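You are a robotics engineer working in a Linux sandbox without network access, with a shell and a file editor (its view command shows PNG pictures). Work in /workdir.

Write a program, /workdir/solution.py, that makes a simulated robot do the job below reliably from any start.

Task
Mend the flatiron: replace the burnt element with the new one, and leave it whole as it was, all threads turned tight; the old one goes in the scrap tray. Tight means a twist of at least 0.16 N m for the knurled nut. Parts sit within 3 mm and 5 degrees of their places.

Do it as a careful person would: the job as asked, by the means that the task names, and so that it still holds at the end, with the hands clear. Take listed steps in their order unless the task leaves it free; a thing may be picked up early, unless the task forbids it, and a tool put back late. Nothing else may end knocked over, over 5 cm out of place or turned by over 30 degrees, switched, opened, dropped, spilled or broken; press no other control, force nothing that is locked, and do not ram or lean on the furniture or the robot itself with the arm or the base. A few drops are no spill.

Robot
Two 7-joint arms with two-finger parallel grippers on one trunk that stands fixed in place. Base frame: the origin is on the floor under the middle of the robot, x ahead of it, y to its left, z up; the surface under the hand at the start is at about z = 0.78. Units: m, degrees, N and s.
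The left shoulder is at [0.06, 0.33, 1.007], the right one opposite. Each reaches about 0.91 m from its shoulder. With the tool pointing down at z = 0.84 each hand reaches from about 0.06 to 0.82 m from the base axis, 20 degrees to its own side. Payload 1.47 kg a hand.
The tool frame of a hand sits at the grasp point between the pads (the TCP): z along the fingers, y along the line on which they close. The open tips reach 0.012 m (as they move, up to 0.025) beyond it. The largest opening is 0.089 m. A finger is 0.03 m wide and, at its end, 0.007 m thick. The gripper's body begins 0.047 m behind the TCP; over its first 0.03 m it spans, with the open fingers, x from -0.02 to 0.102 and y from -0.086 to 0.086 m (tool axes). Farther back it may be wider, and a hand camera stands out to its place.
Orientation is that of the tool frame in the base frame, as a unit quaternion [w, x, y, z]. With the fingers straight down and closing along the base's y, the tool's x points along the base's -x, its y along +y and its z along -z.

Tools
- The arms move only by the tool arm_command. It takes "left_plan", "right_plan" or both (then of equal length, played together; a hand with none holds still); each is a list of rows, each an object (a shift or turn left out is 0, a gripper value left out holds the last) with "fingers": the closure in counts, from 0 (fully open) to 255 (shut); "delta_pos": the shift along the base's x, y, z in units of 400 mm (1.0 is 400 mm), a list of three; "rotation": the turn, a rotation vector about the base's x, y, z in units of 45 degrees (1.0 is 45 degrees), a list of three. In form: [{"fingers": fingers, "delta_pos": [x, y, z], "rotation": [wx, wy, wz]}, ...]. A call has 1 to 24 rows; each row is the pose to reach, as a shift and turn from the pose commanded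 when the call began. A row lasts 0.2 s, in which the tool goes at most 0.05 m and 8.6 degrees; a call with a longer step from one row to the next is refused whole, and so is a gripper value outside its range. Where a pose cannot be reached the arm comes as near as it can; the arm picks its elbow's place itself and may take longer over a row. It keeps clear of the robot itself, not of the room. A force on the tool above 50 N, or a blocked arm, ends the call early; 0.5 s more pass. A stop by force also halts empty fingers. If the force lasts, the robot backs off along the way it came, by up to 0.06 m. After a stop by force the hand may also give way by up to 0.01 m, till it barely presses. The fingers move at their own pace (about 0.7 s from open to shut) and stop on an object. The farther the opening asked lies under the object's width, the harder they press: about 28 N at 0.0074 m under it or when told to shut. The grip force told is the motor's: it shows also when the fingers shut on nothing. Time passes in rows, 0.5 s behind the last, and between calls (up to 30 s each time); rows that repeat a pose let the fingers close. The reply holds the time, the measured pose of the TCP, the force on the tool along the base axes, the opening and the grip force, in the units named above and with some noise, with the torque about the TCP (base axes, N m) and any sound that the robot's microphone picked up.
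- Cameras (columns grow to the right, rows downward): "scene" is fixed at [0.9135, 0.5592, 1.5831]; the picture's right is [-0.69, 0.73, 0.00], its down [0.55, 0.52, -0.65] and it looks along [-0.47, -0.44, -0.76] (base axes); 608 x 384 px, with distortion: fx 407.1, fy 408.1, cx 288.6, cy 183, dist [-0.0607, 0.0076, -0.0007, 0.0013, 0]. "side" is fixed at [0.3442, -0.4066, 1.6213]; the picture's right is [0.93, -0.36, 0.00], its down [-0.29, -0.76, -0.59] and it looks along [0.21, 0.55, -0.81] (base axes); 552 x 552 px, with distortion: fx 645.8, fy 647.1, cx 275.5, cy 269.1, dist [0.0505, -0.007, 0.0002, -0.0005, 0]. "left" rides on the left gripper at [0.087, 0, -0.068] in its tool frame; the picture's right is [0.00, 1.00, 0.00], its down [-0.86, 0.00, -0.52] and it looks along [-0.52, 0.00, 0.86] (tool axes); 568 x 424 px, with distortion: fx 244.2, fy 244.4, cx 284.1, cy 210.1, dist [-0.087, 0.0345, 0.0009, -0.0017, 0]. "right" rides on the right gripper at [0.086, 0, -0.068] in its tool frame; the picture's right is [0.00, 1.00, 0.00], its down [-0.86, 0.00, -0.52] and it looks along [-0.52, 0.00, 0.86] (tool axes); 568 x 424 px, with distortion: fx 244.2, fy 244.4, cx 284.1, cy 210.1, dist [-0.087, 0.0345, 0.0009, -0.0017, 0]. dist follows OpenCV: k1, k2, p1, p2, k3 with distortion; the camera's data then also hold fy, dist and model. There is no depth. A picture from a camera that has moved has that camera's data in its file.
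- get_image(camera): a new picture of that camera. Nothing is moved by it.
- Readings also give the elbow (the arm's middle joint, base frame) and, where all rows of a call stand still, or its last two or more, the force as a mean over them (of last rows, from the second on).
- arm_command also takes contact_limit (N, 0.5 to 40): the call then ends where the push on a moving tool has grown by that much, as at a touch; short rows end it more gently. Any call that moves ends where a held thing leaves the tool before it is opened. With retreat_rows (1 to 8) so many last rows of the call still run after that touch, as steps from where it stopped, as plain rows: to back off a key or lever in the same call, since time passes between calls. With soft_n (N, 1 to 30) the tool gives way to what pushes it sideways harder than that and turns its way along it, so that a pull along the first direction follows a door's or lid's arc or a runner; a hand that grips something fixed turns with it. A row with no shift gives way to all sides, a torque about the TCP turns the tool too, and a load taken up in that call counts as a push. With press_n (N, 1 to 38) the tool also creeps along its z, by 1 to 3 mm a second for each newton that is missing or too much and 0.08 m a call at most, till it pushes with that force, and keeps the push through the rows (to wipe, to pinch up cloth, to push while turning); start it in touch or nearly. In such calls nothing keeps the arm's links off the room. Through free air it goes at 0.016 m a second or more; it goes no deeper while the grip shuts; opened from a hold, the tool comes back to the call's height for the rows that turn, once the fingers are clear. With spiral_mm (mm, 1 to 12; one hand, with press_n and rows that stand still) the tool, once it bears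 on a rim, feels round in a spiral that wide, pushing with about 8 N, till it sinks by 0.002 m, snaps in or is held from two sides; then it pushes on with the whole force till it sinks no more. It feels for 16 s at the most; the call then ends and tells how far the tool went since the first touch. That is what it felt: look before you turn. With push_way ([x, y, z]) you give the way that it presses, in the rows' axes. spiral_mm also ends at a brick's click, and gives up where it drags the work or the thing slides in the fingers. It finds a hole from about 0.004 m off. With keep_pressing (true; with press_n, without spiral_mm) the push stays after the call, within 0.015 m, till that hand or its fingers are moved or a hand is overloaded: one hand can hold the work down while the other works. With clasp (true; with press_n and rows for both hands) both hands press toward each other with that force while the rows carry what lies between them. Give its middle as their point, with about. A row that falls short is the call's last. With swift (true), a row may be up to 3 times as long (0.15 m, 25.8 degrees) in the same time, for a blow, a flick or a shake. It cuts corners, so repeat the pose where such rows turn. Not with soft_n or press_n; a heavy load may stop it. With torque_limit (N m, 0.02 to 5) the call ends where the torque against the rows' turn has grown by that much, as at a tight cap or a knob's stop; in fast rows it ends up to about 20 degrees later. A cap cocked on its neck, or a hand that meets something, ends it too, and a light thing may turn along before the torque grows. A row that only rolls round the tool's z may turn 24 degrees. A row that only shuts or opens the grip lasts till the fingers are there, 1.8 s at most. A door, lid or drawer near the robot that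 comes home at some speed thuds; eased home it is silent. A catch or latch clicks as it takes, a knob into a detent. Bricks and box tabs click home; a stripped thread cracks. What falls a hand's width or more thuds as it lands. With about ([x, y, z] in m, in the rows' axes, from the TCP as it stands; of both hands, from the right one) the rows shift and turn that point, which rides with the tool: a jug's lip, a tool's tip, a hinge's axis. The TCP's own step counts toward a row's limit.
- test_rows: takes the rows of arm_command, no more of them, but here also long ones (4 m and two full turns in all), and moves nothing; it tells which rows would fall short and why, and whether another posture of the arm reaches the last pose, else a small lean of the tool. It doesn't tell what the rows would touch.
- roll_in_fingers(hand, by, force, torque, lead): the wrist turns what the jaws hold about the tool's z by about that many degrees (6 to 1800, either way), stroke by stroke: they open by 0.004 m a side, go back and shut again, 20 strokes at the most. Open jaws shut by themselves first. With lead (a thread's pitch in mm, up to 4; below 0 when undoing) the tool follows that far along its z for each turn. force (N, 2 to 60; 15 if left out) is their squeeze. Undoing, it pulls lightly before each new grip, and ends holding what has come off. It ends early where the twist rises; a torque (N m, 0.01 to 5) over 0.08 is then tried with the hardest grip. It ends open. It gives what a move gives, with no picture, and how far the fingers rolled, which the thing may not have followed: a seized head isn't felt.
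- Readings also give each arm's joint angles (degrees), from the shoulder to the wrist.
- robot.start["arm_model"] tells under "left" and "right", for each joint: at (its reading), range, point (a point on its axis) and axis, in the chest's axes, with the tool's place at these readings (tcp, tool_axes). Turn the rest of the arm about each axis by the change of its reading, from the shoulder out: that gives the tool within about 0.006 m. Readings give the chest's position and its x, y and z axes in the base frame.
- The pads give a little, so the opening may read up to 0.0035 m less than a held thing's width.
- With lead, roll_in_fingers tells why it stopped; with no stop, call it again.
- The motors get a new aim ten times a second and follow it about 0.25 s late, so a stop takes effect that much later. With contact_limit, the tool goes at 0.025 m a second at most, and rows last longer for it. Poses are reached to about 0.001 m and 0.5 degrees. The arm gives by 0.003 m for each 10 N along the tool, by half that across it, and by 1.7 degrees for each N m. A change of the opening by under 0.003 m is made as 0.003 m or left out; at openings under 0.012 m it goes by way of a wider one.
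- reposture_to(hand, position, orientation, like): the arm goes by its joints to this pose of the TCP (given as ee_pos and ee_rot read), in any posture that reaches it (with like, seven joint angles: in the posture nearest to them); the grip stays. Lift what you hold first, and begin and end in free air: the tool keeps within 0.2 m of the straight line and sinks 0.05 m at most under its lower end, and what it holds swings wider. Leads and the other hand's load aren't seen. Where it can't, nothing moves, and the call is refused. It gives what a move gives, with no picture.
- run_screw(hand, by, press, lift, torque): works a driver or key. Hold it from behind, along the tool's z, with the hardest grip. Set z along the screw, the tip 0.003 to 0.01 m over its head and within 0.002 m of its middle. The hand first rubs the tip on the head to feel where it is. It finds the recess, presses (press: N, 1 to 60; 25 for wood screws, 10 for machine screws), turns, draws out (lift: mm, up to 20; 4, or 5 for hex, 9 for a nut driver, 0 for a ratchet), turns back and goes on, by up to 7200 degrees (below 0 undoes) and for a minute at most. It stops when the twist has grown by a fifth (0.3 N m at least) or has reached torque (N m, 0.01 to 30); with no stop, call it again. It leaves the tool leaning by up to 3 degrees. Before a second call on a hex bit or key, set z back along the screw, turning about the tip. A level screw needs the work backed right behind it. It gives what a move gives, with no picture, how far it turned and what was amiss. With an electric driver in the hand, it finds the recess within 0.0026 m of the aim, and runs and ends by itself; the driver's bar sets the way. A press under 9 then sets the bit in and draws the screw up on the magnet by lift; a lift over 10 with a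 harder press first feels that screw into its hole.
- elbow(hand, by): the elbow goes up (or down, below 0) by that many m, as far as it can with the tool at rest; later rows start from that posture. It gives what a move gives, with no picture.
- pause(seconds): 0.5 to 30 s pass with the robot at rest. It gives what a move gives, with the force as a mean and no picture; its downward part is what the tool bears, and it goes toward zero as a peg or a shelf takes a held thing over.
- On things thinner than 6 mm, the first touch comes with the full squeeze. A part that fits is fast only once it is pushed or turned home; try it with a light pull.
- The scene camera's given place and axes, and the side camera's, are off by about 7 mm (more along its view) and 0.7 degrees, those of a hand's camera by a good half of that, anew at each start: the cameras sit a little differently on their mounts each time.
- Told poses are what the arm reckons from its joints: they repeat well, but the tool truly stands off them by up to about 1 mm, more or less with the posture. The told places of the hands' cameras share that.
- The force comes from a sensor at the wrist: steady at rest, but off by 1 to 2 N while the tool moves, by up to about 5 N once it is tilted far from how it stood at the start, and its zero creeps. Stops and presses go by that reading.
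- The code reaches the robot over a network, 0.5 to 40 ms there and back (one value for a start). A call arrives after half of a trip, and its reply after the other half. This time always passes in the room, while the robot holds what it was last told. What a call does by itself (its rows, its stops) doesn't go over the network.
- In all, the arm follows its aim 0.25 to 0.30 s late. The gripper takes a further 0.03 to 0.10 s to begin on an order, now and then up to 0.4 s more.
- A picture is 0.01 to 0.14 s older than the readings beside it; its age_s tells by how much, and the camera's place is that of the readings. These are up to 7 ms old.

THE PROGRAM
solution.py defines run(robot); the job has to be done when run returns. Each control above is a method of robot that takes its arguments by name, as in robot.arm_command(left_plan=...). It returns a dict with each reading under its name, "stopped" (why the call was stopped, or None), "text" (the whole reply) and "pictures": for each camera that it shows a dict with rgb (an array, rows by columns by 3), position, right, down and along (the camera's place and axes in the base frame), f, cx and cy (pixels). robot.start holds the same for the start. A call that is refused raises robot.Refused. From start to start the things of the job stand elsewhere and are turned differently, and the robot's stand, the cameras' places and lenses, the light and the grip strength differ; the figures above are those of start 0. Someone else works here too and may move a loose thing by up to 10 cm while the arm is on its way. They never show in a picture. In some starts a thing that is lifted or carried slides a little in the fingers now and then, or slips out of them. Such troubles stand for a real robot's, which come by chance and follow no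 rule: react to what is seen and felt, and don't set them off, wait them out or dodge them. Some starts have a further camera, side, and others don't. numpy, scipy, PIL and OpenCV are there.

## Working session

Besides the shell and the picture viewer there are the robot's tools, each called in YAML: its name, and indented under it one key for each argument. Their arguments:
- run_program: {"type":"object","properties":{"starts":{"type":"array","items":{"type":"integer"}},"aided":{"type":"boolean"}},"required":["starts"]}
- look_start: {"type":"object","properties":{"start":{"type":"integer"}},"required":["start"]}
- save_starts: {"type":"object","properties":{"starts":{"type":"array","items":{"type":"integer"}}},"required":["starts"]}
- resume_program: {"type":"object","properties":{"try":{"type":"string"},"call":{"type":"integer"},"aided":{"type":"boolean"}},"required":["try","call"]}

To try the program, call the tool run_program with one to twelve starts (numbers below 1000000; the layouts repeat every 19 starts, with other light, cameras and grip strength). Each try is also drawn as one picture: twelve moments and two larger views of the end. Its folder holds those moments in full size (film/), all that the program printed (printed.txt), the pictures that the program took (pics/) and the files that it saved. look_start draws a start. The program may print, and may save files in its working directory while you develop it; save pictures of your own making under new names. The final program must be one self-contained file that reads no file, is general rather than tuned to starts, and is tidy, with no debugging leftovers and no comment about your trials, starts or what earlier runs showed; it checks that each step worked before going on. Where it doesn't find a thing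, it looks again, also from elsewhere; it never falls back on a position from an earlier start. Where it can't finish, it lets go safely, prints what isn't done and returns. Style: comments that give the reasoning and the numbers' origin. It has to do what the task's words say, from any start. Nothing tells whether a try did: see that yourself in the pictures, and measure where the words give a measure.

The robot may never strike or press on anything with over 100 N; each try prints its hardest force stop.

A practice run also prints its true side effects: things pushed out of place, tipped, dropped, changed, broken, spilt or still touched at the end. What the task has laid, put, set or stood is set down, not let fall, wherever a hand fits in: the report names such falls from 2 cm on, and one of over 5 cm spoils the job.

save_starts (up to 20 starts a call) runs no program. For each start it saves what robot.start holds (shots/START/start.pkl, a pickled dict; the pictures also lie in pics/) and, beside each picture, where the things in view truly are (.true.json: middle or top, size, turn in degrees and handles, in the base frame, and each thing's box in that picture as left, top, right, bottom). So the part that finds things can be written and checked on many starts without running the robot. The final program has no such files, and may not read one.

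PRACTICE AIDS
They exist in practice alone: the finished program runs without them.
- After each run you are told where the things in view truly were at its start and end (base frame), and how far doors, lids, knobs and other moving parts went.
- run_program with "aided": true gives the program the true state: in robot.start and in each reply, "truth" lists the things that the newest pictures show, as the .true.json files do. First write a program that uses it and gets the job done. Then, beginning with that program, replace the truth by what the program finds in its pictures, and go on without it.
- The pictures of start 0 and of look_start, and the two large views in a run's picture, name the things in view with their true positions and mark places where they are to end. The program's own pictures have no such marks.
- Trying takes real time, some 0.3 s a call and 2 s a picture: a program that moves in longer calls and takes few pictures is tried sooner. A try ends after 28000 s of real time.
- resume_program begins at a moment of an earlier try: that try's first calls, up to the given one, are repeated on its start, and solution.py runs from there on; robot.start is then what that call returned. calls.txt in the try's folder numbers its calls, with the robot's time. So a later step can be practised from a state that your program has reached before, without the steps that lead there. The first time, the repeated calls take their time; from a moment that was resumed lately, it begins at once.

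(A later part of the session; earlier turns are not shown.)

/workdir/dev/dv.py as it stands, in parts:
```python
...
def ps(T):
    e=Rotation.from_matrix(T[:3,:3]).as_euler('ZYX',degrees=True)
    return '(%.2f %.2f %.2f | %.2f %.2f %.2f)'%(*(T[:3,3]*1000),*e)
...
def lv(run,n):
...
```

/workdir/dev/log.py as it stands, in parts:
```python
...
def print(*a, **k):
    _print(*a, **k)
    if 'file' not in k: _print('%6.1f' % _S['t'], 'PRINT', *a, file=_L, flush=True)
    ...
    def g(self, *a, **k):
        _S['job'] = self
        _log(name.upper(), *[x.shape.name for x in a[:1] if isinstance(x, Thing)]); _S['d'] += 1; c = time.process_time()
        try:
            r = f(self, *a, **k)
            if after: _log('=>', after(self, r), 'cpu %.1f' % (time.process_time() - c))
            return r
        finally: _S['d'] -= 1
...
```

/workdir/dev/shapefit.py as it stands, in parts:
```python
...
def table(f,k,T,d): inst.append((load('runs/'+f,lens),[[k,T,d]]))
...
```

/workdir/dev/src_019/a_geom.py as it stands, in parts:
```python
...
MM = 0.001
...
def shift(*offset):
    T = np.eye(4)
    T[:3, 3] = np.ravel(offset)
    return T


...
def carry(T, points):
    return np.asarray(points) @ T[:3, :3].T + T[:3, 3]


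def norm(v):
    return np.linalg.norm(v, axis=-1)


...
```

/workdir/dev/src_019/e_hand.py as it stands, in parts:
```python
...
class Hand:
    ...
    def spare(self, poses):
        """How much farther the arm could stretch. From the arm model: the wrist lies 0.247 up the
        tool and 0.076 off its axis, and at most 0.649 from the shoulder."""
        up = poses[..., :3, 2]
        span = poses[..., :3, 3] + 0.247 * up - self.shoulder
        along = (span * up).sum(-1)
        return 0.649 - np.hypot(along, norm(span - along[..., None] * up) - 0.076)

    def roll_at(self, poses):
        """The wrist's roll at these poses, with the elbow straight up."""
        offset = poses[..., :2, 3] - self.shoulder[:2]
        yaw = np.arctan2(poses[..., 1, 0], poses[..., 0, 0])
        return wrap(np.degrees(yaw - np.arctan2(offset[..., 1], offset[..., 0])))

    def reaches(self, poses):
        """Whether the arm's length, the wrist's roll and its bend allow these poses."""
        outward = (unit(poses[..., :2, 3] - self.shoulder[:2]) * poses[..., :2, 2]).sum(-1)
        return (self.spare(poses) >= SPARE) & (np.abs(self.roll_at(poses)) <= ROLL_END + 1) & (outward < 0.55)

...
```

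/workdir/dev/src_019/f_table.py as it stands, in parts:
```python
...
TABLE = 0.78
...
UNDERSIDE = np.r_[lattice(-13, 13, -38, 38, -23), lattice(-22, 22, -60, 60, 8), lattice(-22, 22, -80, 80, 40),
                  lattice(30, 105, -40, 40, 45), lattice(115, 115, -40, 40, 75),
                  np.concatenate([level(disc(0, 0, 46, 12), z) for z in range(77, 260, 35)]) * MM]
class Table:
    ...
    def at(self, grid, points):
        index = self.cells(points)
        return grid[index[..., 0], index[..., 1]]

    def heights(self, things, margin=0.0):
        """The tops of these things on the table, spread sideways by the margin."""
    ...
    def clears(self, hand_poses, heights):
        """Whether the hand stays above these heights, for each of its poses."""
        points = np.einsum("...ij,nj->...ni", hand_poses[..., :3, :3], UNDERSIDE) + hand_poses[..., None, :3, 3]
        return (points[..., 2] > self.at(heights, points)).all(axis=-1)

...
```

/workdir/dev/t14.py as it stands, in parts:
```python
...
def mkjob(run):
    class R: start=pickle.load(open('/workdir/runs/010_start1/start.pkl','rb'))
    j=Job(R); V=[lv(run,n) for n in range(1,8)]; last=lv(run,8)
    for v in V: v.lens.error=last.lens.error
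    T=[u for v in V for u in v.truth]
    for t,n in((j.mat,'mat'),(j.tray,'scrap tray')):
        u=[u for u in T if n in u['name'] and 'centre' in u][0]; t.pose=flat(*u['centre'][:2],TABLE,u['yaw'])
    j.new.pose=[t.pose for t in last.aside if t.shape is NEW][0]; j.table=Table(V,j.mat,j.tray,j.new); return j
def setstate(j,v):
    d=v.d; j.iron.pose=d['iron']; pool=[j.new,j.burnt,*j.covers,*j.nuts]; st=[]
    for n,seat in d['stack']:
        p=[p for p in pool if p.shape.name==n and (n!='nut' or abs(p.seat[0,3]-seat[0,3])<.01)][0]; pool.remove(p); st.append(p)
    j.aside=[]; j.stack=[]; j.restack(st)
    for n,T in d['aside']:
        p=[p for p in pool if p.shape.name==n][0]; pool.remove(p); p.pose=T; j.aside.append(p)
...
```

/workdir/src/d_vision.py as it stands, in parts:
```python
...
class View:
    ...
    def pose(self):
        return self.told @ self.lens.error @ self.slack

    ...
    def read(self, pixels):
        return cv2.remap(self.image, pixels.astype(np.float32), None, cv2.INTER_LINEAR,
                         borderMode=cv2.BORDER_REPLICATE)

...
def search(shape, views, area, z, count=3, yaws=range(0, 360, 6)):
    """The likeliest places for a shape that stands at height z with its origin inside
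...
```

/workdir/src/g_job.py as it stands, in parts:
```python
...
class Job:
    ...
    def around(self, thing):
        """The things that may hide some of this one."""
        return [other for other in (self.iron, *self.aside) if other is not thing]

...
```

run_program:
  starts: [200,203,190,207,1,3,4,8,11,12,14,16]
  aided: true

```text
start 200: the program ran to its end; ended at 1750 s after 803 calls; force stops 0; side effects: di nut1 on the floor; picture: runs/021_start200/film.png
truly, at the start (base frame, m): flatiron base middle [0.707, 0.108, 0.843], turned -78.0 degrees; new element middle [0.697, 0.428, 0.804], turned 152.0 degrees; chrome hood middle [0.707, 0.108, 0.812], turned -78.0 degrees; red flatiron handle middle [0.703, 0.127, 0.853], turned -78.0 degrees; knurled nut middle [0.694, 0.167, 0.894], turned -78.0 degrees; knurled nut middle [0.715, 0.069, 0.894], turned -78.0 degrees; scrap top [0.746, -0.197, 0.784], turned -85.0 degrees
truly, at the end (base frame, m): flatiron base middle [0.678, 0.12, 0.843], turned -80.0 degrees; new element middle [0.677, 0.121, 0.8], turned -81.0 degrees; chrome hood middle [0.679, 0.119, 0.812], turned -81.0 degrees; red flatiron handle middle [0.676, 0.139, 0.853], turned -81.0 degrees; knurled nut middle [0.668, 0.179, 0.894], turned 127.0 degrees; knurled nut middle [0.537, 0.544, 0.006], turned 4.0 degrees; burnt element middle [0.747, -0.203, 0.792], turned -84.0 degrees; scrap top [0.746, -0.197, 0.784], turned -85.0 degrees
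SCENARIO side nut
nut: INJECTED
SCENARIO lift handle
handle: INJECTED
SCENARIO moved iron
SCENARIO lift hood
hood: INJECTED
SCENARIO lift burnt element
burnt element: INJECTED
SCENARIO moved handle
SCENARIO lift nut
nut: INJECTED
nut: the fingers did not get round it
nut: the fingers did not get round it
nut: the fingers did not get round it
nut: the fingers did not get round it
nut: the fingers did not get round it
nut: the fingers did not get round it
nut: the fingers did not get round it
nut: the fingers did not get round it
nut: the fingers did not get round it
Stopped: the nut could not be put in its place. Not done: screwing a nut on.
end t 1749.7 pictures 136

start 203: the program ran to its end; ended at 1002 s after 329 calls; force stops 0; side effects: none; picture: runs/021_start203/film.png
truly, at the start (base frame, m): flatiron base middle [0.59, 0.087, 0.843], turned -96.0 degrees; new element middle [0.565, 0.359, 0.802], turned 103.0 degrees; chrome hood middle [0.59, 0.087, 0.812], turned -96.0 degrees; red flatiron handle middle [0.592, 0.106, 0.853], turned -96.0 degrees; knurled nut middle [0.596, 0.146, 0.894], turned -96.0 degrees; knurled nut middle [0.586, 0.047, 0.894], turned -96.0 degrees; scrap top [0.572, -0.211, 0.784], turned -76.0 degrees; scrap tray middle [0.572, -0.211, 0.791], turned -76.0 degrees
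truly, at the end (base frame, m): flatiron base middle [0.592, 0.088, 0.843], turned -96.0 degrees; new element middle [0.565, 0.359, 0.802], turned 103.0 degrees; pressure plate middle [0.591, 0.08, 0.805], turned -96.0 degrees; chrome hood middle [0.584, 0.142, 0.862], turned -82.0 degrees; red flatiron handle middle [0.475, 0.039, 0.815], turned -100.0 degrees; knurled nut middle [0.661, 0.232, 0.786], turned 53.0 degrees; knurled nut middle [0.503, -0.067, 0.786], turned 156.0 degrees; burnt element middle [0.592, 0.089, 0.8], turned -96.0 degrees; scrap top [0.572, -0.211, 0.784], turned -76.0 degrees; element rest middle [0.619, 0.357, 0.788], turned -80.0 degrees
SCENARIO lift nut
nut: INJECTED
nut: it slipped out of the fingers
SCENARIO carry handle
handle: INJECTED
SCENARIO carry hood
hood: INJECTED
hood: the hood was not found
hood: the hood was not found
hood: the hood was not found
hood: the hood was not found
hood: the hood was not found
hood: the hood was not found
hood: the hood was not found
hood: the hood was not found
hood: the hood was not found
Stopped: the hood could not be put in its place. Not done: taking off the hood, taking off the pressure plate, scrapping the burnt element, fitting the new element, fitting the pressure plate, fitting the hood, fitting the handle, screwing a nut on, screwing a nut on.
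end t 1001.8 pictures 70

start 190: the program ran to its end; ended at 1266 s after 628 calls; force stops 0; side effects: none; picture: runs/021_start190/film.png
truly, at the start (base frame, m): flatiron base middle [0.539, 0.17, 0.843], turned -91.0 degrees; new element middle [0.489, 0.404, 0.8], turned 176.0 degrees; chrome hood middle [0.539, 0.17, 0.812], turned -91.0 degrees; red flatiron handle middle [0.54, 0.189, 0.853], turned -91.0 degrees; knurled nut middle [0.54, 0.23, 0.894], turned -91.0 degrees; knurled nut middle [0.538, 0.13, 0.894], turned -91.0 degrees; scrap top [0.537, -0.113, 0.784], turned -91.0 degrees; scrap tray middle [0.537, -0.113, 0.791], turned -91.0 degrees; grey silicone mat middle [0.539, 0.17, 0.782], turned -91.0 degrees; element rest middle [0.553, 0.438, 0.788], turned -65.0 degrees
truly, at the end (base frame, m): flatiron base middle [0.539, 0.171, 0.843], turned -92.0 degrees; new element middle [0.539, 0.171, 0.8], turned -92.0 degrees; chrome hood middle [0.539, 0.17, 0.812], turned -92.0 degrees; red flatiron handle middle [0.54, 0.19, 0.853], turned -92.0 degrees; knurled nut middle [0.541, 0.23, 0.894], turned 71.0 degrees; knurled nut middle [0.537, 0.13, 0.894], turned 102.0 degrees; burnt element middle [0.538, -0.122, 0.792], turned -91.0 degrees; scrap top [0.537, -0.113, 0.784], turned -91.0 degrees; element rest middle [0.553, 0.438, 0.788], turned -65.0 degrees; grey silicone mat middle [0.539, 0.17, 0.782], turned -91.0 degrees
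truly, parts that move: large fibre router front antenna turns from 4 (shut) to 95 (open) degrees: 4.4 at the start, 4.4 to 4.4 on the way, 4.4 at the end; bit case lid turns from 0 (shut) to 165 (open) degrees: -0 at the start, -0 to -0 on the way, -0 at the end
SCENARIO heel nut
nut: INJECTED
SCENARIO moved iron
SCENARIO lift hood
hood: INJECTED
SCENARIO lift pressure plate
pressure plate: INJECTED
SCENARIO moved scrap tray
new element: it slipped out of the fingers
SCENARIO lift hood
hood: INJECTED
SCENARIO carry nut
nut: INJECTED
The flatiron is mended, and the burnt element is in the scrap tray.
end t 1265.6 pictures 88

start 207: the program ran to its end; ended at 1384 s after 529 calls; force stops 0; side effects: di burnt was dropped, not set down; picture: runs/021_start207/film.png
truly, at the start (base frame, m): flatiron base middle [0.683, 0.251, 0.843], turned -79.0 degrees; new element middle [0.683, 0.526, 0.803], turned 55.0 degrees; chrome hood middle [0.683, 0.251, 0.812], turned -79.0 degrees; red flatiron handle middle [0.679, 0.269, 0.853], turned -79.0 degrees; knurled nut middle [0.671, 0.309, 0.894], turned -79.0 degrees; knurled nut middle [0.691, 0.211, 0.894], turned -79.0 degrees; scrap top [0.631, -0.085, 0.784], turned -95.0 degrees; scrap tray middle [0.631, -0.085, 0.791], turned -95.0 degrees
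truly, at the end (base frame, m): flatiron base middle [0.688, 0.249, 0.843], turned -82.0 degrees; new element middle [0.687, 0.521, 0.804], turned 46.0 degrees; pressure plate middle [0.572, 0.132, 0.79], turned -80.0 degrees; chrome hood middle [0.569, 0.545, 0.8], turned -99.0 degrees; red flatiron handle middle [0.629, 0.674, 0.815], turned 0.0 degrees; knurled nut middle [0.682, 0.097, 0.786], turned 101.0 degrees; knurled nut middle [0.615, 0.403, 0.786], turned 114.0 degrees; burnt element middle [0.779, 0.245, 0.784], turned -92.0 degrees; scrap top [0.631, -0.085, 0.784], turned -95.0 degrees; grey silicone mat middle [0.683, 0.251, 0.782], turned -79.0 degrees
truly, parts that move: large fibre router front antenna turns from 4 (shut) to 95 (open) degrees: 4.4 at the start, 4.4 to 4.4 on the way, 4.4 at the end
SCENARIO side nut
nut: INJECTED
SCENARIO moved iron
SCENARIO carry hood
hood: INJECTED
hood: the fingers did not get round it
SCENARIO lift pressure plate
pressure plate: INJECTED
SCENARIO lift burnt element
burnt element: INJECTED
burnt element: the fingers did not get round it
burnt element: the fingers did not get round it
burnt element: the fingers did not get round it
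burnt element: the fingers did not get round it
burnt element: the fingers did not get round it
burnt element: the fingers did not get round it
burnt element: the fingers did not get round it
burnt element: the fingers did not get round it
burnt element: the fingers did not get round it
Stopped: the burnt element could not be put in its place. Not done: scrapping the burnt element, fitting the new element, fitting the pressure plate, fitting the hood, fitting the handle, screwing a nut on, screwing a nut on.
end t 1384.0 pictures 96

start 1: the program ran to its end; ended at 2659 s after 976 calls; force stops 0; side effects: di handle on the floor; picture: runs/021_start1/film.png
truly, at the start (base frame, m): flatiron base middle [0.667, 0.179, 0.843], turned -81.0 degrees; new element middle [0.609, 0.426, 0.801], turned 139.0 degrees; chrome hood middle [0.667, 0.179, 0.812], turned -81.0 degrees; red flatiron handle middle [0.664, 0.198, 0.853], turned -81.0 degrees; knurled nut middle [0.657, 0.238, 0.894], turned -81.0 degrees; knurled nut middle [0.674, 0.139, 0.894], turned -81.0 degrees; scrap top [0.628, -0.1, 0.784], turned -80.0 degrees; scrap tray middle [0.628, -0.1, 0.791], turned -80.0 degrees
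truly, at the end (base frame, m): flatiron base middle [0.666, 0.178, 0.843], turned -80.0 degrees; new element middle [0.666, 0.179, 0.8], turned -80.0 degrees; chrome hood middle [0.667, 0.178, 0.812], turned -80.0 degrees; red flatiron handle middle [0.437, -0.124, 0.013], turned -80.0 degrees; knurled nut middle [0.509, 0.442, 0.786], turned -151.0 degrees; knurled nut middle [0.705, 0.337, 0.786], turned 145.0 degrees; burnt element middle [0.631, -0.109, 0.792], turned -79.0 degrees; scrap top [0.628, -0.1, 0.784], turned -80.0 degrees; element rest middle [0.666, 0.492, 0.788], turned -87.0 degrees
truly, parts that move: large fibre router front antenna turns from 4 (shut) to 95 (open) degrees: 4.4 at the start, 4.4 to 4.4 on the way, 4.4 at the end
SCENARIO rim nut
nut: INJECTED
SCENARIO carry new element
new element: INJECTED
SCENARIO lift pressure plate
pressure plate: INJECTED
SCENARIO lift handle
handle: INJECTED
handle: the handle was not found
handle: the fingers did not get round it
handle: the fingers did not get round it
handle: the handle was not found
handle: the handle could not be made out
handle: the fingers did not get round it
handle: the fingers did not get round it
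handle: the fingers did not get round it
handle: the fingers did not get round it
Stopped: the handle could not be put in its place. Not done: fitting the handle, screwing a nut on, screwing a nut on.
end t 2659.4 pictures 220

start 3: the program ran to its end; ended at 708 s after 312 calls; force stops 0; side effects: none; picture: runs/021_start3/film.png
truly, at the start (base frame, m): flatiron base middle [0.607, 0.152, 0.843], turned -104.0 degrees; new element middle [0.554, 0.41, 0.798], turned 114.0 degrees; chrome hood middle [0.607, 0.152, 0.812], turned -104.0 degrees; red flatiron handle middle [0.612, 0.171, 0.853], turned -104.0 degrees; knurled nut middle [0.621, 0.21, 0.894], turned -104.0 degrees; knurled nut middle [0.598, 0.113, 0.894], turned -104.0 degrees; scrap top [0.538, -0.157, 0.784], turned -98.0 degrees; scrap tray middle [0.538, -0.157, 0.791], turned -98.0 degrees; grey silicone mat middle [0.607, 0.152, 0.782], turned -104.0 degrees; element rest middle [0.621, 0.443, 0.788], turned -73.0 degrees
truly, at the end (base frame, m): flatiron base middle [0.607, 0.153, 0.843], turned -103.0 degrees; new element middle [0.574, 0.361, 0.797], turned -51.0 degrees; pressure plate middle [0.47, 0.508, 0.79], turned -100.0 degrees; chrome hood middle [0.488, 0.223, 0.8], turned -90.0 degrees; red flatiron handle middle [0.564, -0.002, 0.815], turned 170.0 degrees; knurled nut middle [0.48, 0.089, 0.786], turned 87.0 degrees; knurled nut middle [0.675, 0.315, 0.786], turned -9.0 degrees; burnt element middle [0.537, -0.168, 0.792], turned -98.0 degrees; scrap top [0.538, -0.157, 0.784], turned -98.0 degrees; element rest middle [0.62, 0.445, 0.788], turned -72.0 degrees; grey silicone mat middle [0.607, 0.153, 0.782], turned -104.0 degrees
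truly, parts that move: large fibre router front antenna turns from 4 (shut) to 95 (open) degrees: 4.4 at the start, 4.4 to 4.4 on the way, 4.4 at the end
SCENARIO rim nut
nut: INJECTED
nut: it slipped out of the fingers
SCENARIO moved iron
SCENARIO lift pressure plate
pressure plate: INJECTED
SCENARIO carry new element
new element: INJECTED
new element: there is no room on the table for the parts
new element: there is no room on the table for the parts
new element: there is no room on the table for the parts
new element: there is no room on the table for the parts
new element: there is no room on the table for the parts
new element: there is no room on the table for the parts
new element: there is no room on the table for the parts
new element: there is no room on the table for the parts
new element: there is no room on the table for the parts
Stopped: the new element could not be put in its place. Not done: fitting the new element, fitting the pressure plate, fitting the hood, fitting the handle, screwing a nut on, screwing a nut on.
end t 707.7 pictures 40

start 4: the program ran to its end; ended at 1840 s after 632 calls; force stops 0; side effects: none; picture: runs/021_start4/film.png
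truly, at the start (base frame, m): flatiron base middle [0.624, 0.218, 0.843], turned -89.0 degrees; new element middle [0.584, 0.477, 0.802], turned 145.0 degrees; chrome hood middle [0.624, 0.218, 0.812], turned -89.0 degrees; red flatiron handle middle [0.624, 0.237, 0.853], turned -89.0 degrees; knurled nut middle [0.623, 0.278, 0.894], turned -89.0 degrees; knurled nut middle [0.624, 0.178, 0.894], turned -89.0 degrees; scrap top [0.636, -0.054, 0.784], turned -98.0 degrees; scrap tray middle [0.636, -0.054, 0.791], turned -98.0 degrees
truly, at the end (base frame, m): flatiron base middle [0.624, 0.218, 0.843], turned -89.0 degrees; new element middle [0.584, 0.477, 0.802], turned 145.0 degrees; chrome hood middle [0.624, 0.218, 0.812], turned -89.0 degrees; red flatiron handle middle [0.624, 0.237, 0.853], turned -89.0 degrees; knurled nut middle [0.634, 0.265, 0.894], turned -6.0 degrees; knurled nut middle [0.624, 0.178, 0.894], turned -89.0 degrees; scrap top [0.636, -0.054, 0.784], turned -98.0 degrees; element rest middle [0.619, 0.487, 0.788], turned -75.0 degrees; grey silicone mat middle [0.624, 0.218, 0.782], turned -89.0 degrees
truly, parts that move: large fibre router front antenna turns from 4 (shut) to 95 (open) degrees: 4.4 at the start, 4.4 to 4.4 on the way, 4.4 at the end
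SCENARIO carry nut
nut: INJECTED
nut: the fingers did not get round it
nut: the nut could not be made out
nut: the fingers did not get round it
nut: the nut could not be made out
nut: the nut could not be made out
nut: the nut could not be made out
nut: the nut could not be made out
nut: the nut could not be made out
nut: the nut could not be made out
Stopped: the nut could not be put in its place. Not done: taking off the nut, taking off the nut, taking off the handle, taking off the hood, taking off the pressure plate, scrapping the burnt element, fitting the new element, fitting the pressure plate, fitting the hood, fitting the handle, screwing a nut on, screwing a nut on.
end t 1840.0 pictures 184

start 8: the program ran to its end; ended at 1254 s after 624 calls; force stops 0; side effects: none; picture: runs/021_start8/film.png
truly, at the start (base frame, m): flatiron base middle [0.641, 0.2, 0.843], turned -99.0 degrees; new element middle [0.615, 0.516, 0.804], turned 161.0 degrees; chrome hood middle [0.641, 0.2, 0.812], turned -99.0 degrees; red flatiron handle middle [0.644, 0.219, 0.853], turned -99.0 degrees; knurled nut middle [0.65, 0.259, 0.894], turned -99.0 degrees; knurled nut middle [0.635, 0.16, 0.894], turned -99.0 degrees; scrap top [0.603, -0.07, 0.784], turned -89.0 degrees; grey silicone mat middle [0.641, 0.2, 0.782], turned -99.0 degrees; scrap tray middle [0.603, -0.07, 0.791], turned -89.0 degrees; element rest middle [0.665, 0.488, 0.788], turned -73.0 degrees
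truly, at the end (base frame, m): flatiron base middle [0.641, 0.201, 0.843], turned -98.0 degrees; new element middle [0.64, 0.202, 0.8], turned -98.0 degrees; chrome hood middle [0.641, 0.201, 0.812], turned -98.0 degrees; red flatiron handle middle [0.644, 0.22, 0.853], turned -98.0 degrees; knurled nut middle [0.649, 0.26, 0.894], turned 40.0 degrees; knurled nut middle [0.635, 0.161, 0.894], turned 60.0 degrees; burnt element middle [0.603, -0.078, 0.792], turned -89.0 degrees; scrap top [0.603, -0.07, 0.784], turned -89.0 degrees; grey silicone mat middle [0.641, 0.2, 0.782], turned -99.0 degrees; element rest middle [0.665, 0.488, 0.788], turned -73.0 degrees
truly, parts that move: large fibre router front antenna turns from 4 (shut) to 95 (open) degrees: 4.4 at the start, 4.4 to 4.4 on the way, 4.4 at the end
SCENARIO lift nut
nut: INJECTED
SCENARIO carry new element
new element: INJECTED
SCENARIO lift pressure plate
pressure plate: INJECTED
SCENARIO lift handle
handle: INJECTED
SCENARIO moved nut
SCENARIO carry nut
nut: INJECTED
nut: it slipped out of the fingers
The flatiron is mended, and the burnt element is in the scrap tray.
end t 1253.6 pictures 88

start 11: the program ran to its end; ended at 615 s after 267 calls; force stops 0; side effects: none; picture: runs/021_start11/film.png
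truly, at the start (base frame, m): flatiron base middle [0.523, 0.102, 0.843], turned -93.0 degrees; new element middle [0.619, 0.405, 0.802], turned -171.0 degrees; chrome hood middle [0.523, 0.102, 0.812], turned -93.0 degrees; red flatiron handle middle [0.525, 0.121, 0.853], turned -93.0 degrees; knurled nut middle [0.527, 0.161, 0.894], turned -93.0 degrees; knurled nut middle [0.521, 0.062, 0.894], turned -93.0 degrees; scrap top [0.59, -0.216, 0.784], turned -80.0 degrees; grey silicone mat middle [0.523, 0.102, 0.782], turned -93.0 degrees; scrap tray middle [0.59, -0.216, 0.791], turned -80.0 degrees
truly, at the end (base frame, m): flatiron base middle [0.523, 0.103, 0.843], turned -93.0 degrees; new element middle [0.619, 0.406, 0.802], turned -171.0 degrees; pressure plate middle [0.653, -0.003, 0.79], turned -90.0 degrees; chrome hood middle [0.487, 0.346, 0.8], turned 100.0 degrees; red flatiron handle middle [0.657, 0.166, 0.815], turned -110.0 degrees; knurled nut middle [0.503, -0.054, 0.786], turned -159.0 degrees; knurled nut middle [0.563, -0.061, 0.786], turned 125.0 degrees; burnt element middle [0.594, -0.228, 0.792], turned -80.0 degrees; scrap top [0.59, -0.216, 0.784], turned -80.0 degrees; element rest middle [0.628, 0.362, 0.788], turned -80.0 degrees; grey silicone mat middle [0.524, 0.102, 0.782], turned -93.0 degrees
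SCENARIO rim nut
nut: INJECTED
SCENARIO moved iron
SCENARIO lift burnt element
burnt element: INJECTED
new element: there is no room on the table for the parts
new element: there is no room on the table for the parts
new element: there is no room on the table for the parts
new element: there is no room on the table for the parts
new element: there is no room on the table for the parts
new element: there is no room on the table for the parts
new element: there is no room on the table for the parts
new element: there is no room on the table for the parts
new element: there is no room on the table for the parts
new element: there is no room on the table for the parts
Stopped: the new element could not be put in its place. Not done: fitting the new element, fitting the pressure plate, fitting the hood, fitting the handle, screwing a nut on, screwing a nut on.
end t 615.3 pictures 35

start 12: the program ran to its end; ended at 1348 s after 517 calls; force stops 0; side effects: none; picture: runs/021_start12/film.png
truly, at the start (base frame, m): flatiron base middle [0.584, 0.15, 0.843], turned -97.0 degrees; new element middle [0.602, 0.522, 0.804], turned 59.0 degrees; chrome hood middle [0.584, 0.15, 0.812], turned -97.0 degrees; red flatiron handle middle [0.587, 0.169, 0.853], turned -97.0 degrees; knurled nut middle [0.592, 0.209, 0.894], turned -97.0 degrees; knurled nut middle [0.579, 0.11, 0.894], turned -97.0 degrees; scrap top [0.578, -0.128, 0.784], turned -90.0 degrees; scrap tray middle [0.578, -0.128, 0.791], turned -90.0 degrees; grey silicone mat middle [0.584, 0.15, 0.782], turned -97.0 degrees
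truly, at the end (base frame, m): flatiron base middle [0.584, 0.151, 0.843], turned -98.0 degrees; new element middle [0.584, 0.152, 0.8], turned -98.0 degrees; pressure plate middle [0.583, 0.144, 0.805], turned -98.0 degrees; chrome hood middle [0.569, 0.193, 0.86], turned -103.0 degrees; red flatiron handle middle [0.475, 0.13, 0.815], turned -100.0 degrees; knurled nut middle [0.66, 0.308, 0.786], turned 105.0 degrees; knurled nut middle [0.683, 0.083, 0.786], turned 48.0 degrees; burnt element middle [0.578, -0.137, 0.792], turned -90.0 degrees; scrap top [0.578, -0.128, 0.784], turned -90.0 degrees; element rest middle [0.619, 0.449, 0.788], turned -98.0 degrees; grey silicone mat middle [0.584, 0.15, 0.782], turned -97.0 degrees
truly, parts that move: bit case lid turns from 0 (shut) to 165 (open) degrees: -0 at the start, -0 to -0 on the way, -0 at the end
SCENARIO heel nut
nut: INJECTED
SCENARIO moved iron
SCENARIO lift hood
hood: INJECTED
SCENARIO lift pressure plate
pressure plate: INJECTED
SCENARIO carry hood
hood: INJECTED
hood: the hood was not found
hood: the hood was not found
hood: the hood was not found
hood: the hood was not found
hood: the hood was not found
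hood: the hood was not found
hood: the hood was not found
hood: the hood was not found
hood: the hood was not found
Stopped: the hood could not be put in its place. Not done: fitting the hood, fitting the handle, screwing a nut on, screwing a nut on.
end t 1347.9 pictures 106

start 14: the program ran to its end; ended at 604 s after 264 calls; force stops 0; side effects: none; picture: runs/021_start14/film.png
truly, at the start (base frame, m): flatiron base middle [0.572, 0.194, 0.843], turned -93.0 degrees; new element middle [0.567, 0.517, 0.798], turned -154.0 degrees; chrome hood middle [0.572, 0.194, 0.812], turned -93.0 degrees; red flatiron handle middle [0.573, 0.213, 0.853], turned -93.0 degrees; knurled nut middle [0.575, 0.253, 0.894], turned -93.0 degrees; knurled nut middle [0.57, 0.153, 0.894], turned -93.0 degrees; scrap top [0.579, -0.135, 0.784], turned -92.0 degrees; scrap tray middle [0.579, -0.135, 0.791], turned -92.0 degrees; grey silicone mat middle [0.572, 0.194, 0.782], turned -93.0 degrees
truly, at the end (base frame, m): flatiron base middle [0.571, 0.194, 0.843], turned -93.0 degrees; new element middle [0.588, 0.542, 0.798], turned -122.0 degrees; pressure plate middle [0.489, 0.374, 0.79], turned -110.0 degrees; chrome hood middle [0.469, 0.553, 0.8], turned -110.0 degrees; red flatiron handle middle [0.465, 0.204, 0.815], turned -90.0 degrees; knurled nut middle [0.675, 0.12, 0.786], turned 7.0 degrees; knurled nut middle [0.54, 0.037, 0.786], turned 116.0 degrees; burnt element middle [0.579, -0.144, 0.792], turned -92.0 degrees; scrap top [0.579, -0.135, 0.784], turned -92.0 degrees; grey silicone mat middle [0.572, 0.194, 0.782], turned -93.0 degrees; element rest middle [0.66, 0.452, 0.788], turned -89.0 degrees
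truly, parts that move: large fibre router front antenna turns from 4 (shut) to 95 (open) degrees: 4.4 at the start, 4.4 to 4.4 on the way, 4.4 at the end; bit case lid turns from 0 (shut) to 165 (open) degrees: -0 at the start, -0 to -0 on the way, -0 at the end
SCENARIO lift nut
nut: INJECTED
SCENARIO lift handle
handle: INJECTED
SCENARIO lift pressure plate
pressure plate: INJECTED
SCENARIO lift burnt element
burnt element: INJECTED
new element: there is no room on the table for the parts
new element: there is no room on the table for the parts
new element: there is no room on the table for the parts
new element: there is no room on the table for the parts
new element: there is no room on the table for the parts
new element: there is no room on the table for the parts
new element: there is no room on the table for the parts
new element: there is no room on the table for the parts
new element: there is no room on the table for the parts
new element: there is no room on the table for the parts
Stopped: the new element could not be put in its place. Not done: fitting the new element, fitting the pressure plate, fitting the hood, fitting the handle, screwing a nut on, screwing a nut on.
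end t 604.2 pictures 30

start 16: the program ran to its end; ended at 730 s after 304 calls; force stops 0; side effects: none; picture: runs/021_start16/film.png
truly, at the start (base frame, m): flatiron base middle [0.503, 0.144, 0.843], turned -97.0 degrees; new element middle [0.556, 0.356, 0.802], turned -27.0 degrees; chrome hood middle [0.503, 0.144, 0.812], turned -97.0 degrees; red flatiron handle middle [0.505, 0.163, 0.853], turned -97.0 degrees; knurled nut middle [0.51, 0.203, 0.894], turned -97.0 degrees; knurled nut middle [0.498, 0.104, 0.894], turned -97.0 degrees; scrap top [0.517, -0.143, 0.784], turned -98.0 degrees; scrap tray middle [0.517, -0.143, 0.791], turned -98.0 degrees; grey silicone mat middle [0.503, 0.144, 0.782], turned -97.0 degrees; element rest middle [0.58, 0.42, 0.788], turned -94.0 degrees
truly, at the end (base frame, m): flatiron base middle [0.501, 0.145, 0.843], turned -97.0 degrees; new element middle [0.568, 0.332, 0.798], turned -42.0 degrees; pressure plate middle [0.409, 0.374, 0.79], turned -100.0 degrees; chrome hood middle [0.481, 0.553, 0.8], turned 30.0 degrees; red flatiron handle middle [0.609, 0.115, 0.815], turned -100.0 degrees; knurled nut middle [0.6, 0.007, 0.786], turned 94.0 degrees; knurled nut middle [0.472, 0.307, 0.786], turned 98.0 degrees; burnt element middle [0.516, -0.154, 0.792], turned -98.0 degrees; scrap top [0.517, -0.143, 0.784], turned -98.0 degrees; element rest middle [0.581, 0.42, 0.788], turned -94.0 degrees; grey silicone mat middle [0.503, 0.144, 0.782], turned -97.0 degrees
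truly, parts that move: large fibre router front antenna turns from 4 (shut) to 95 (open) degrees: 4.4 at the start, 4.4 to 4.4 on the way, 4.4 at the end; bit case lid turns from 0 (shut) to 165 (open) degrees: -0 at the start, -0 to -0 on the way, -0 at the end
SCENARIO heel nut
nut: INJECTED
SCENARIO moved iron
SCENARIO lift pressure plate
pressure plate: INJECTED
SCENARIO lift burnt element
burnt element: INJECTED
SCENARIO lift new element
new element: INJECTED
new element: there is no room on the table for the parts
new element: there is no room on the table for the parts
new element: there is no room on the table for the parts
new element: there is no room on the table for the parts
new element: there is no room on the table for the parts
new element: there is no room on the table for the parts
new element: there is no room on the table for the parts
new element: there is no room on the table for the parts
new element: there is no room on the table for the parts
Stopped: the new element could not be put in its place. Not done: fitting the new element, fitting the pressure plate, fitting the hood, fitting the handle, screwing a nut on, screwing a nut on.
end t 730.1 pictures 39
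```

```bash
cd /workdir; for s in 11 14 3 16; do echo "== $s"; awk '/TRANSFER new/{f=1} f' runs/021_start$s/log.txt | grep -E "FIT|GRIP|PRINT|SCEN|=>|HUNT" | sed -E 's/ +/ /g' | cut -c1-150 | head -14; done
```

```text
== 11
 547.6 FIT iron [34] g1 score 0.49 tone 0.66 seen 174 (522.6 113.0 784.0 | -93.1 0.0 0.0) ERR [-0.9 0.5 -0. ] yaw -0.1 tilt 0
 547.6 FIT iron [34] g4 score 0.49 tone 0.66 seen 174 (522.6 113.0 784.0 | -93.1 0.0 0.0) ERR [-0.9 0.5 -0. ] yaw -0.1 tilt 0
 547.6 GRIP 8 (-68.5 -0.0 32.2 | 180.0 -30.0 0.0) -> (694.8 414.2 825.0 | 5.0 -29.4 8.2)
 555.0 FIT new element [35] g1 score 0.75 tone 0.76 seen 285 (625.3 407.3 794.2 | -171.0 -0.3 -7.0) ERR [-1.9 -0. 0.2] yaw 0.0 tilt 7
 555.0 => False cpu 0.0
 555.0 GRIP 8 (-68.5 -0.0 32.2 | 180.0 -30.0 0.0) -> (693.8 414.2 825.7 | 5.0 -29.4 8.1)
 572.0 PRINT new element: there is no room on the table for the parts
 572.0 PRINT new element: there is no room on the table for the parts
 572.0 PRINT new element: there is no room on the table for the parts
 572.0 PRINT new element: there is no room on the table for the parts
 572.0 PRINT new element: there is no room on the table for the parts
 572.0 PRINT new element: there is no room on the table for the parts
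 572.0 PRINT new element: there is no room on the table for the parts
 572.0 PRINT new element: there is no room on the table for the parts
== 14
 526.3 FIT iron [29] g1 score 0.57 tone 0.52 seen 174 (571.6 203.6 783.9 | -93.4 0.0 0.0) ERR [ 0.1 0.1 -0.1] yaw -0.4 tilt 0
 526.3 GRIP 2 (-81.0 0.0 30.0 | 180.0 0.0 0.0) -> (643.5 560.9 824.7 | 26.3 -3.6 -14.3)
 532.4 FIT new element [30] g1 score 0.67 tone 0.81 seen 284 (575.3 518.7 790.4 | -153.7 3.4 13.7) ERR [-0.6 -0.5 -0.4] yaw -0.1 tilt 14
 532.4 => False cpu 0.0
 532.4 GRIP 2 (-81.0 0.0 30.0 | 180.0 0.0 0.0) -> (643.1 560.1 824.2 | 26.3 -3.4 -13.7)
 546.9 => front 0.430 left 0.650 (675.0 120.0 780.0 | -150.0 0.0 0.0) (540.0 37.5 780.0 | -90.0 0.0 0.0) (465.0 195.0 780.0 | -90.0 0.0 0.0) (472.5 56
 560.0 => False cpu 0.0
 560.0 PRINT new element: there is no room on the table for the parts
 560.0 PRINT new element: there is no room on the table for the parts
 560.0 PRINT new element: there is no room on the table for the parts
 560.0 PRINT new element: there is no room on the table for the parts
 560.0 PRINT new element: there is no room on the table for the parts
 560.0 PRINT new element: there is no room on the table for the parts
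 560.0 PRINT new element: there is no room on the table for the parts
== 3
 569.6 FIT iron [34] g1 score 0.62 tone 0.56 seen 174 (608.6 162.5 784.0 | -103.3 0.0 0.0) ERR [-0.5 0.3 -0. ] yaw -0.3 tilt 0
 578.1 FIT new element [35] g1 score 0.66 tone 0.80 seen 217 (558.2 403.1 789.0 | 115.7 1.4 -13.2) ERR [ 0.8 0.1 -1.4] yaw -0.2 tilt 13
 578.1 => False cpu 0.0
 588.6 SCENARIO carry new element
 594.3 PRINT new element: INJECTED
 594.3 HUNT new element
 609.5 FIT new element [36, 37, 38] g11 score 0.80 tone 0.85 seen 836 (585.6 357.3 792.6 | 114.9 -5.9 -0.0) ERR [-0.6 0.2 0.4] yaw -0.1 tilt 6
 630.0 FIT iron [39] g1 score 0.59 tone 0.55 seen 174 (608.5 162.7 783.9 | -103.4 0.0 0.0) ERR [-0.7 0.5 -0.1] yaw -0.4 tilt 0
 630.0 GRIP 5 (-74.5 0.0 32.0 | 0.0 15.0 0.0) -> (618.2 287.1 816.8 | 114.9 9.1 -0.0)
 638.5 FIT new element [40] g1 score 0.78 tone 0.72 seen 216 (586.2 357.0 792.4 | 114.9 -6.5 -0.1) ERR [-0. -0.2 0.3] yaw -0.1 tilt 6
 638.5 => False cpu 0.0
 638.5 GRIP 5 (-74.5 0.0 32.0 | 0.0 15.0 0.0) -> (618.8 286.5 815.7 | 114.9 8.5 -0.1)
 653.2 => front 0.430 left 0.598 (480.0 90.0 780.0 | -100.0 0.0 0.0) (675.0 315.0 780.0 | -160.0 0.0 0.0) (555.0 0.0 780.0 | 170.0 0.0 0.0) (487.5 232
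 670.1 => False cpu 0.0
== 16
 599.6 FIT iron [33] g1 score 0.64 tone 0.58 seen 174 (502.4 154.3 783.8 | -97.4 0.0 0.0) ERR [ 0.2 -0.1 -0.2] yaw -0.4 tilt 0
 604.7 FIT new element [34] g1 score 0.79 tone 0.78 seen 219 (548.6 360.9 792.6 | -27.1 0.4 7.1) ERR [-0.2 0.1 -1.5] yaw -0.1 tilt 7
 604.7 => False cpu 0.0
 615.5 SCENARIO lift new element
 619.8 PRINT new element: INJECTED
 621.9 HUNT new element
 633.9 FIT new element [35, 36, 37] g11 score 0.82 tone 0.78 seen 836 (543.4 362.5 795.0 | -27.9 -6.2 9.4) ERR [ 0.5 -1.2 -0.2] yaw 0.7 tilt 11
 653.0 FIT iron [38] g1 score 0.63 tone 0.59 seen 174 (502.2 154.3 783.7 | -97.4 0.0 0.0) ERR [-0.1 -0.1 -0.3] yaw -0.4 tilt 0
 653.0 GRIP 4 (-74.5 -0.0 32.0 | 180.0 -15.0 0.0) -> (472.4 394.1 818.3 | 154.6 -8.6 -9.4)
 661.8 FIT new element [39] g1 score 0.78 tone 0.71 seen 285 (544.2 362.3 794.7 | -27.8 -6.5 9.2) ERR [ 1.3 -1.4 -0.5] yaw 0.7 tilt 11
 661.8 => False cpu 0.0
 661.8 GRIP 4 (-74.5 -0.0 32.0 | 180.0 -15.0 0.0) -> (473.2 394.0 817.7 | 154.6 -8.3 -9.2)
 676.6 => front 0.380 left 0.598 (600.0 7.5 780.0 | -100.0 0.0 0.0) (472.5 307.5 780.0 | -110.0 0.0 0.0) (607.5 105.0 780.0 | -100.0 0.0 0.0) (472.5 5
 689.0 => False cpu 0.0
```

```bash
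cd /workdir; grep -n -A28 "def choose_grip" dev/src_017/g_job.py; grep -n -A22 "def pick" dev/src_017/g_job.py; awk '/TRANSFER new/{f=1} /MOUNT/{f=0} f' runs/017_start11/log.txt | sed -E 's/ +/ /g' | cut -c1-170 | sed -n 8,24p
```

```text
285:    def pick(self, part):
286-        if part in self.nuts and part in self.stack:
287-            self.unscrew(part)
288-            part.pose = flat(*part.pose[:3, 3], yaw_of(self.hand.pose))
289-        else:
290-            self.travel(part.hand_above(part.pose))
291-            self.grasp(part, part.pose @ part.grip)
292-        if part is self.new:
293-            part.spot = part.pose  # where it can be laid back for a fresh grip
294-        self.held, self.hold = part, inv(part.grip)
295-        self.restack([other for other in self.stack if other is not part])
296-        self.lift(part.carry_height)
297-
298-    def bring_over(self, goal, place):
299-        """Carry the held part over its place (a function) at a thing that may be moved meanwhile."""
300-        for _ in range(3):
301-            self.travel(self.held.hand_above(place(), True))
302-            self.hand.raise_elbow()
303-            view, before = self.measure_hold(), goal.pose
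304-            if view is None:
305-                raise Trouble("it hangs too crookedly in the fingers")
306-            in_sight = goal.edges(view, self.around(goal))[4].sum() > 40
307-            if in_sight and not self.match(goal, [before], [view], 0.3):
 439.5 look 29
 439.5 FIT iron [29] g1 score 0.50 tone 0.69 seen 174 (522.6 113.1 783.9 | -93.1 0.0 0.0) ERR [-0.9 0.6 -0.1] yaw -0.1 tilt 0
 439.5 FIND new element
 440.8 . (522.8 113.3 985.2 | -93.3 0.1 -0.1) lag [0.1 0.1 0.2] F [-0.1 -0.1 0. ] tz 0.0 op 54.9 0.1 q [ 24 1 -68] 
 443.6 . (701.4 415.8 985.0 | -171.1 -5.2 0.2) lag [ 0.2 0.6 -0. ] F [ 0. 0.3 -0.6] tz 0.01 op 54.9 0.1 q [ -14 15 -175] 
 444.8 . (709.0 416.5 949.6 | -170.9 -5.2 0.0) lag [-0.1 0.2 -0.4] F [0.2 0.3 0.2] tz 0.01 op 54.9 0.1 q [ -14 15 -174] 
 445.8 . (709.1 416.3 949.9 | -170.9 -5.2 0.0) lag [-0. 0. -0.1] F [-0.1 0.4 0.1] tz 0.01 op 54.9 0.0 q [ -14 15 -174] 
 445.8 look 30
 445.8 FIT new element [30] g1 score 0.79 tone 0.81 seen 247 (626.7 407.4 794.0 | -171.0 -0.3 -6.9) ERR [-0.5 0.1 0. ] yaw -0.0 tilt 7
 445.8 DRAW_IN new element
 445.8 => False cpu 0.0
 445.8 PICK new element
 448.9 . (710.1 416.6 949.8 | -170.9 -5.2 0.0) lag [ 0.5 -0.1 -0.2] F [-0.2 0.4 0.2] tz 0.01 op 54.9 0.0 q [ -14 15 -174] 
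 448.9 GRASP new element
 453.4 . (709.7 416.5 853.1 | -170.6 -5.2 -5.5) lag [ 0.1 -0.2 -0.2] F [ 0.2 0.2 -0.1] tz 0.01 op 54.9 0.1 q [ -14 15 -170] 
 455.4 . (709.6 416.5 824.4 | -170.4 -5.1 -7.0) lag [ 0. -0.2 0.2] F [-0.2 0.4 0.5] tz 0.01 op 54.9 0.1 q [ -14 14 -168] 
 456.5 . (709.7 416.5 824.4 | -170.4 -5.1 -6.9) lag [ 0.1 -0.2 0.2] F [-0.1 -0.1 0.3] tz 0.0 op 33.9 28.0 q [ -14 14 -168] 
```

```bash
cd /workdir; cat > /tmp/a.py <<'P'
__name__='x'; exec(open('/workdir/dev/t14.py').read())
for run,n in (('021_start11',35),('021_start14',30),('021_start3',40),('021_start16',39)):
    j=mkjob(run); v=lv(run,n); setstate(j,v); part=j.new; table=j.table
    poses=part.pose@np.array(part.grips)
    wide = table.heights([*j.around(part), j.tray], 8 * MM); wide[~table.bare & (wide <= TABLE)] = TABLE + 16 * MM
    far=np.array([carry(pose, UNDERSIDE)[:, 0].max() for pose in poses])
    print(run,ps(part.pose),'back',table.back); print(' wide',table.clears(poses,wide).astype(int),'far',(far-table.back).round(2)[:3],'\n tight',table.clears(poses, table.heights(j.around(part), 2.5 * MM)).astype(int),'reach',j.hand.reaches(shift(0,0,.03)@poses).astype(int),'roll',j.hand.roll_at(poses[0]).round(),'spare',j.hand.spare(poses[0]).round(3))
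    P=carry(poses[0],UNDERSIDE); h=table.at(table.heights(j.around(part), 2.5 * MM),P); print(' hit',(UNDERSIDE[P[:,2]<=h]*1000)[:3],h[P[:,2]<=h][:3],P[P[:,2]<=h][:3])
P
python3 /tmp/a.py
```

```text
021_start11 (626.33 407.26 793.48 | -170.88 -0.33 -7.12) back 0.7100000000000001
 wide [0 0 0 0 1 1 0 0 1 1 0] far [0.07 0.05 0.12] 
 tight [1 1 1 1 1 1 1 1 1 1 1] reach [0 0 1 0 1 0 0 0 1 0 0] roll -178.0 spare 0.041
 hit [] [] []
021_start14 (575.93 519.26 790.55 | -153.73 3.61 14.30) back 0.7100000000000001
 wide [1 1 1 1 1 1 1 1 1 0 1] far [-0.01 -0.02  0.04] 
 tight [1 1 1 1 1 1 1 1 1 0 1] reach [0 0 1 0 1 0 1 0 1 0 0] roll -177.0 spare 0.087
 hit [] [] []
021_start3 (585.63 357.29 792.56 | 114.87 -5.86 -0.02) back 0.7100000000000001
 wide [0 0 0 0 0 1 0 0 0 1 0] far [-0.   -0.01 -0.  ] 
 tight [0 0 0 0 0 1 0 0 0 1 0] reach [1 1 1 1 1 1 1 1 1 1 1] roll 120.0 spare 0.132
 hit [[-13.     25.333 -23.   ]
 [-13.     38.    -23.   ]] [0.792 0.792] [[0.602 0.261 0.79 ]
 [0.591 0.256 0.79 ]]
021_start16 (543.39 362.50 795.03 | -27.85 -6.21 9.39) back 0.66
 wide [0 0 0 0 1 1 0 0 1 1 0] far [-0.1  -0.09 -0.14] 
 tight [0 0 0 0 1 1 0 0 1 1 0] reach [1 1 1 1 1 1 1 1 1 1 1] roll -38.0 spare 0.372
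 hit [[-13. -38. -23.]] [0.786] [[0.443 0.372 0.785]]
```

```bash
cd /workdir; cat > dev/slips.py <<'P'
import re,glob,sys,numpy as np
for f in sorted(glob.glob('runs/0[12]*/log.txt')):
    L=open(f).read().split('\n'); g=None; npick=0
    for i,l in enumerate(L):
        if 'PICK' in l: npick+=1
        m=re.search(r'^ *([\d.]+) +\. \((\S+) (\S+) (\S+) \|.* op (\S+) (\S+)',l)
        if 'GRASP' in l: g=None; want=1; path=0
        if m:
            t,p=float(m[1]),np.array(list(map(float,m.group(2,3,4))))
            if g is None and float(m[6])>10: g=(t,p); last=p; path=0
            if g is not None: path+=np.linalg.norm(p-last); last=p
        if 'PRINT' in l and 'slipped' in l and g:
            print(f[5:-8],re.sub(' +',' ',l)[:30],'pick#',npick,'dt %.1f'%(t-g[0]),'dz %.0f dxy %.0f path %.0f'%(p[2]-g[1][2],np.linalg.norm((p-g[1])[:2]),path))
P
python3 dev/slips.py
```

```text
013_start0  505.8 PRINT new element: it s pick# 9 dt 2.0 dz 30 dxy 0 path 30
016_start6  236.7 PRINT nut: it slipped o pick# 2 dt 55.0 dz 18 dxy 172 path 215
016_start6  254.8 PRINT nut: it slipped o pick# 2 dt 3.3 dz 8 dxy 26 path 34
017_start6  308.7 PRINT handle: it slippe pick# 3 dt 2.6 dz 54 dxy 1 path 55
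018_start190  655.5 PRINT nut: it slipped o pick# 11 dt 3.6 dz 143 dxy 0 path 143
018_start202  136.6 PRINT nut: it slipped o pick# 1 dt 50.4 dz 16 dxy 1 path 20
018_start205  268.5 PRINT handle: it slippe pick# 3 dt 1.8 dz 33 dxy 0 path 33
018_start207  402.4 PRINT pressure plate: i pick# 5 dt 1.6 dz 30 dxy 1 path 30
018_start208  473.9 PRINT new element: it s pick# 7 dt 1.4 dz 20 dxy 0 path 20
021_start190  611.3 PRINT new element: it s pick# 10 dt 2.1 dz 30 dxy 0 path 30
021_start203  283.7 PRINT nut: it slipped o pick# 3 dt 57.0 dz 34 dxy 65 path 105
021_start3  299.5 PRINT nut: it slipped o pick# 3 dt 53.6 dz 35 dxy 1 path 39
021_start8 1113.8 PRINT nut: it slipped o pick# 19 dt 2.1 dz 31 dxy 0 path 31
```

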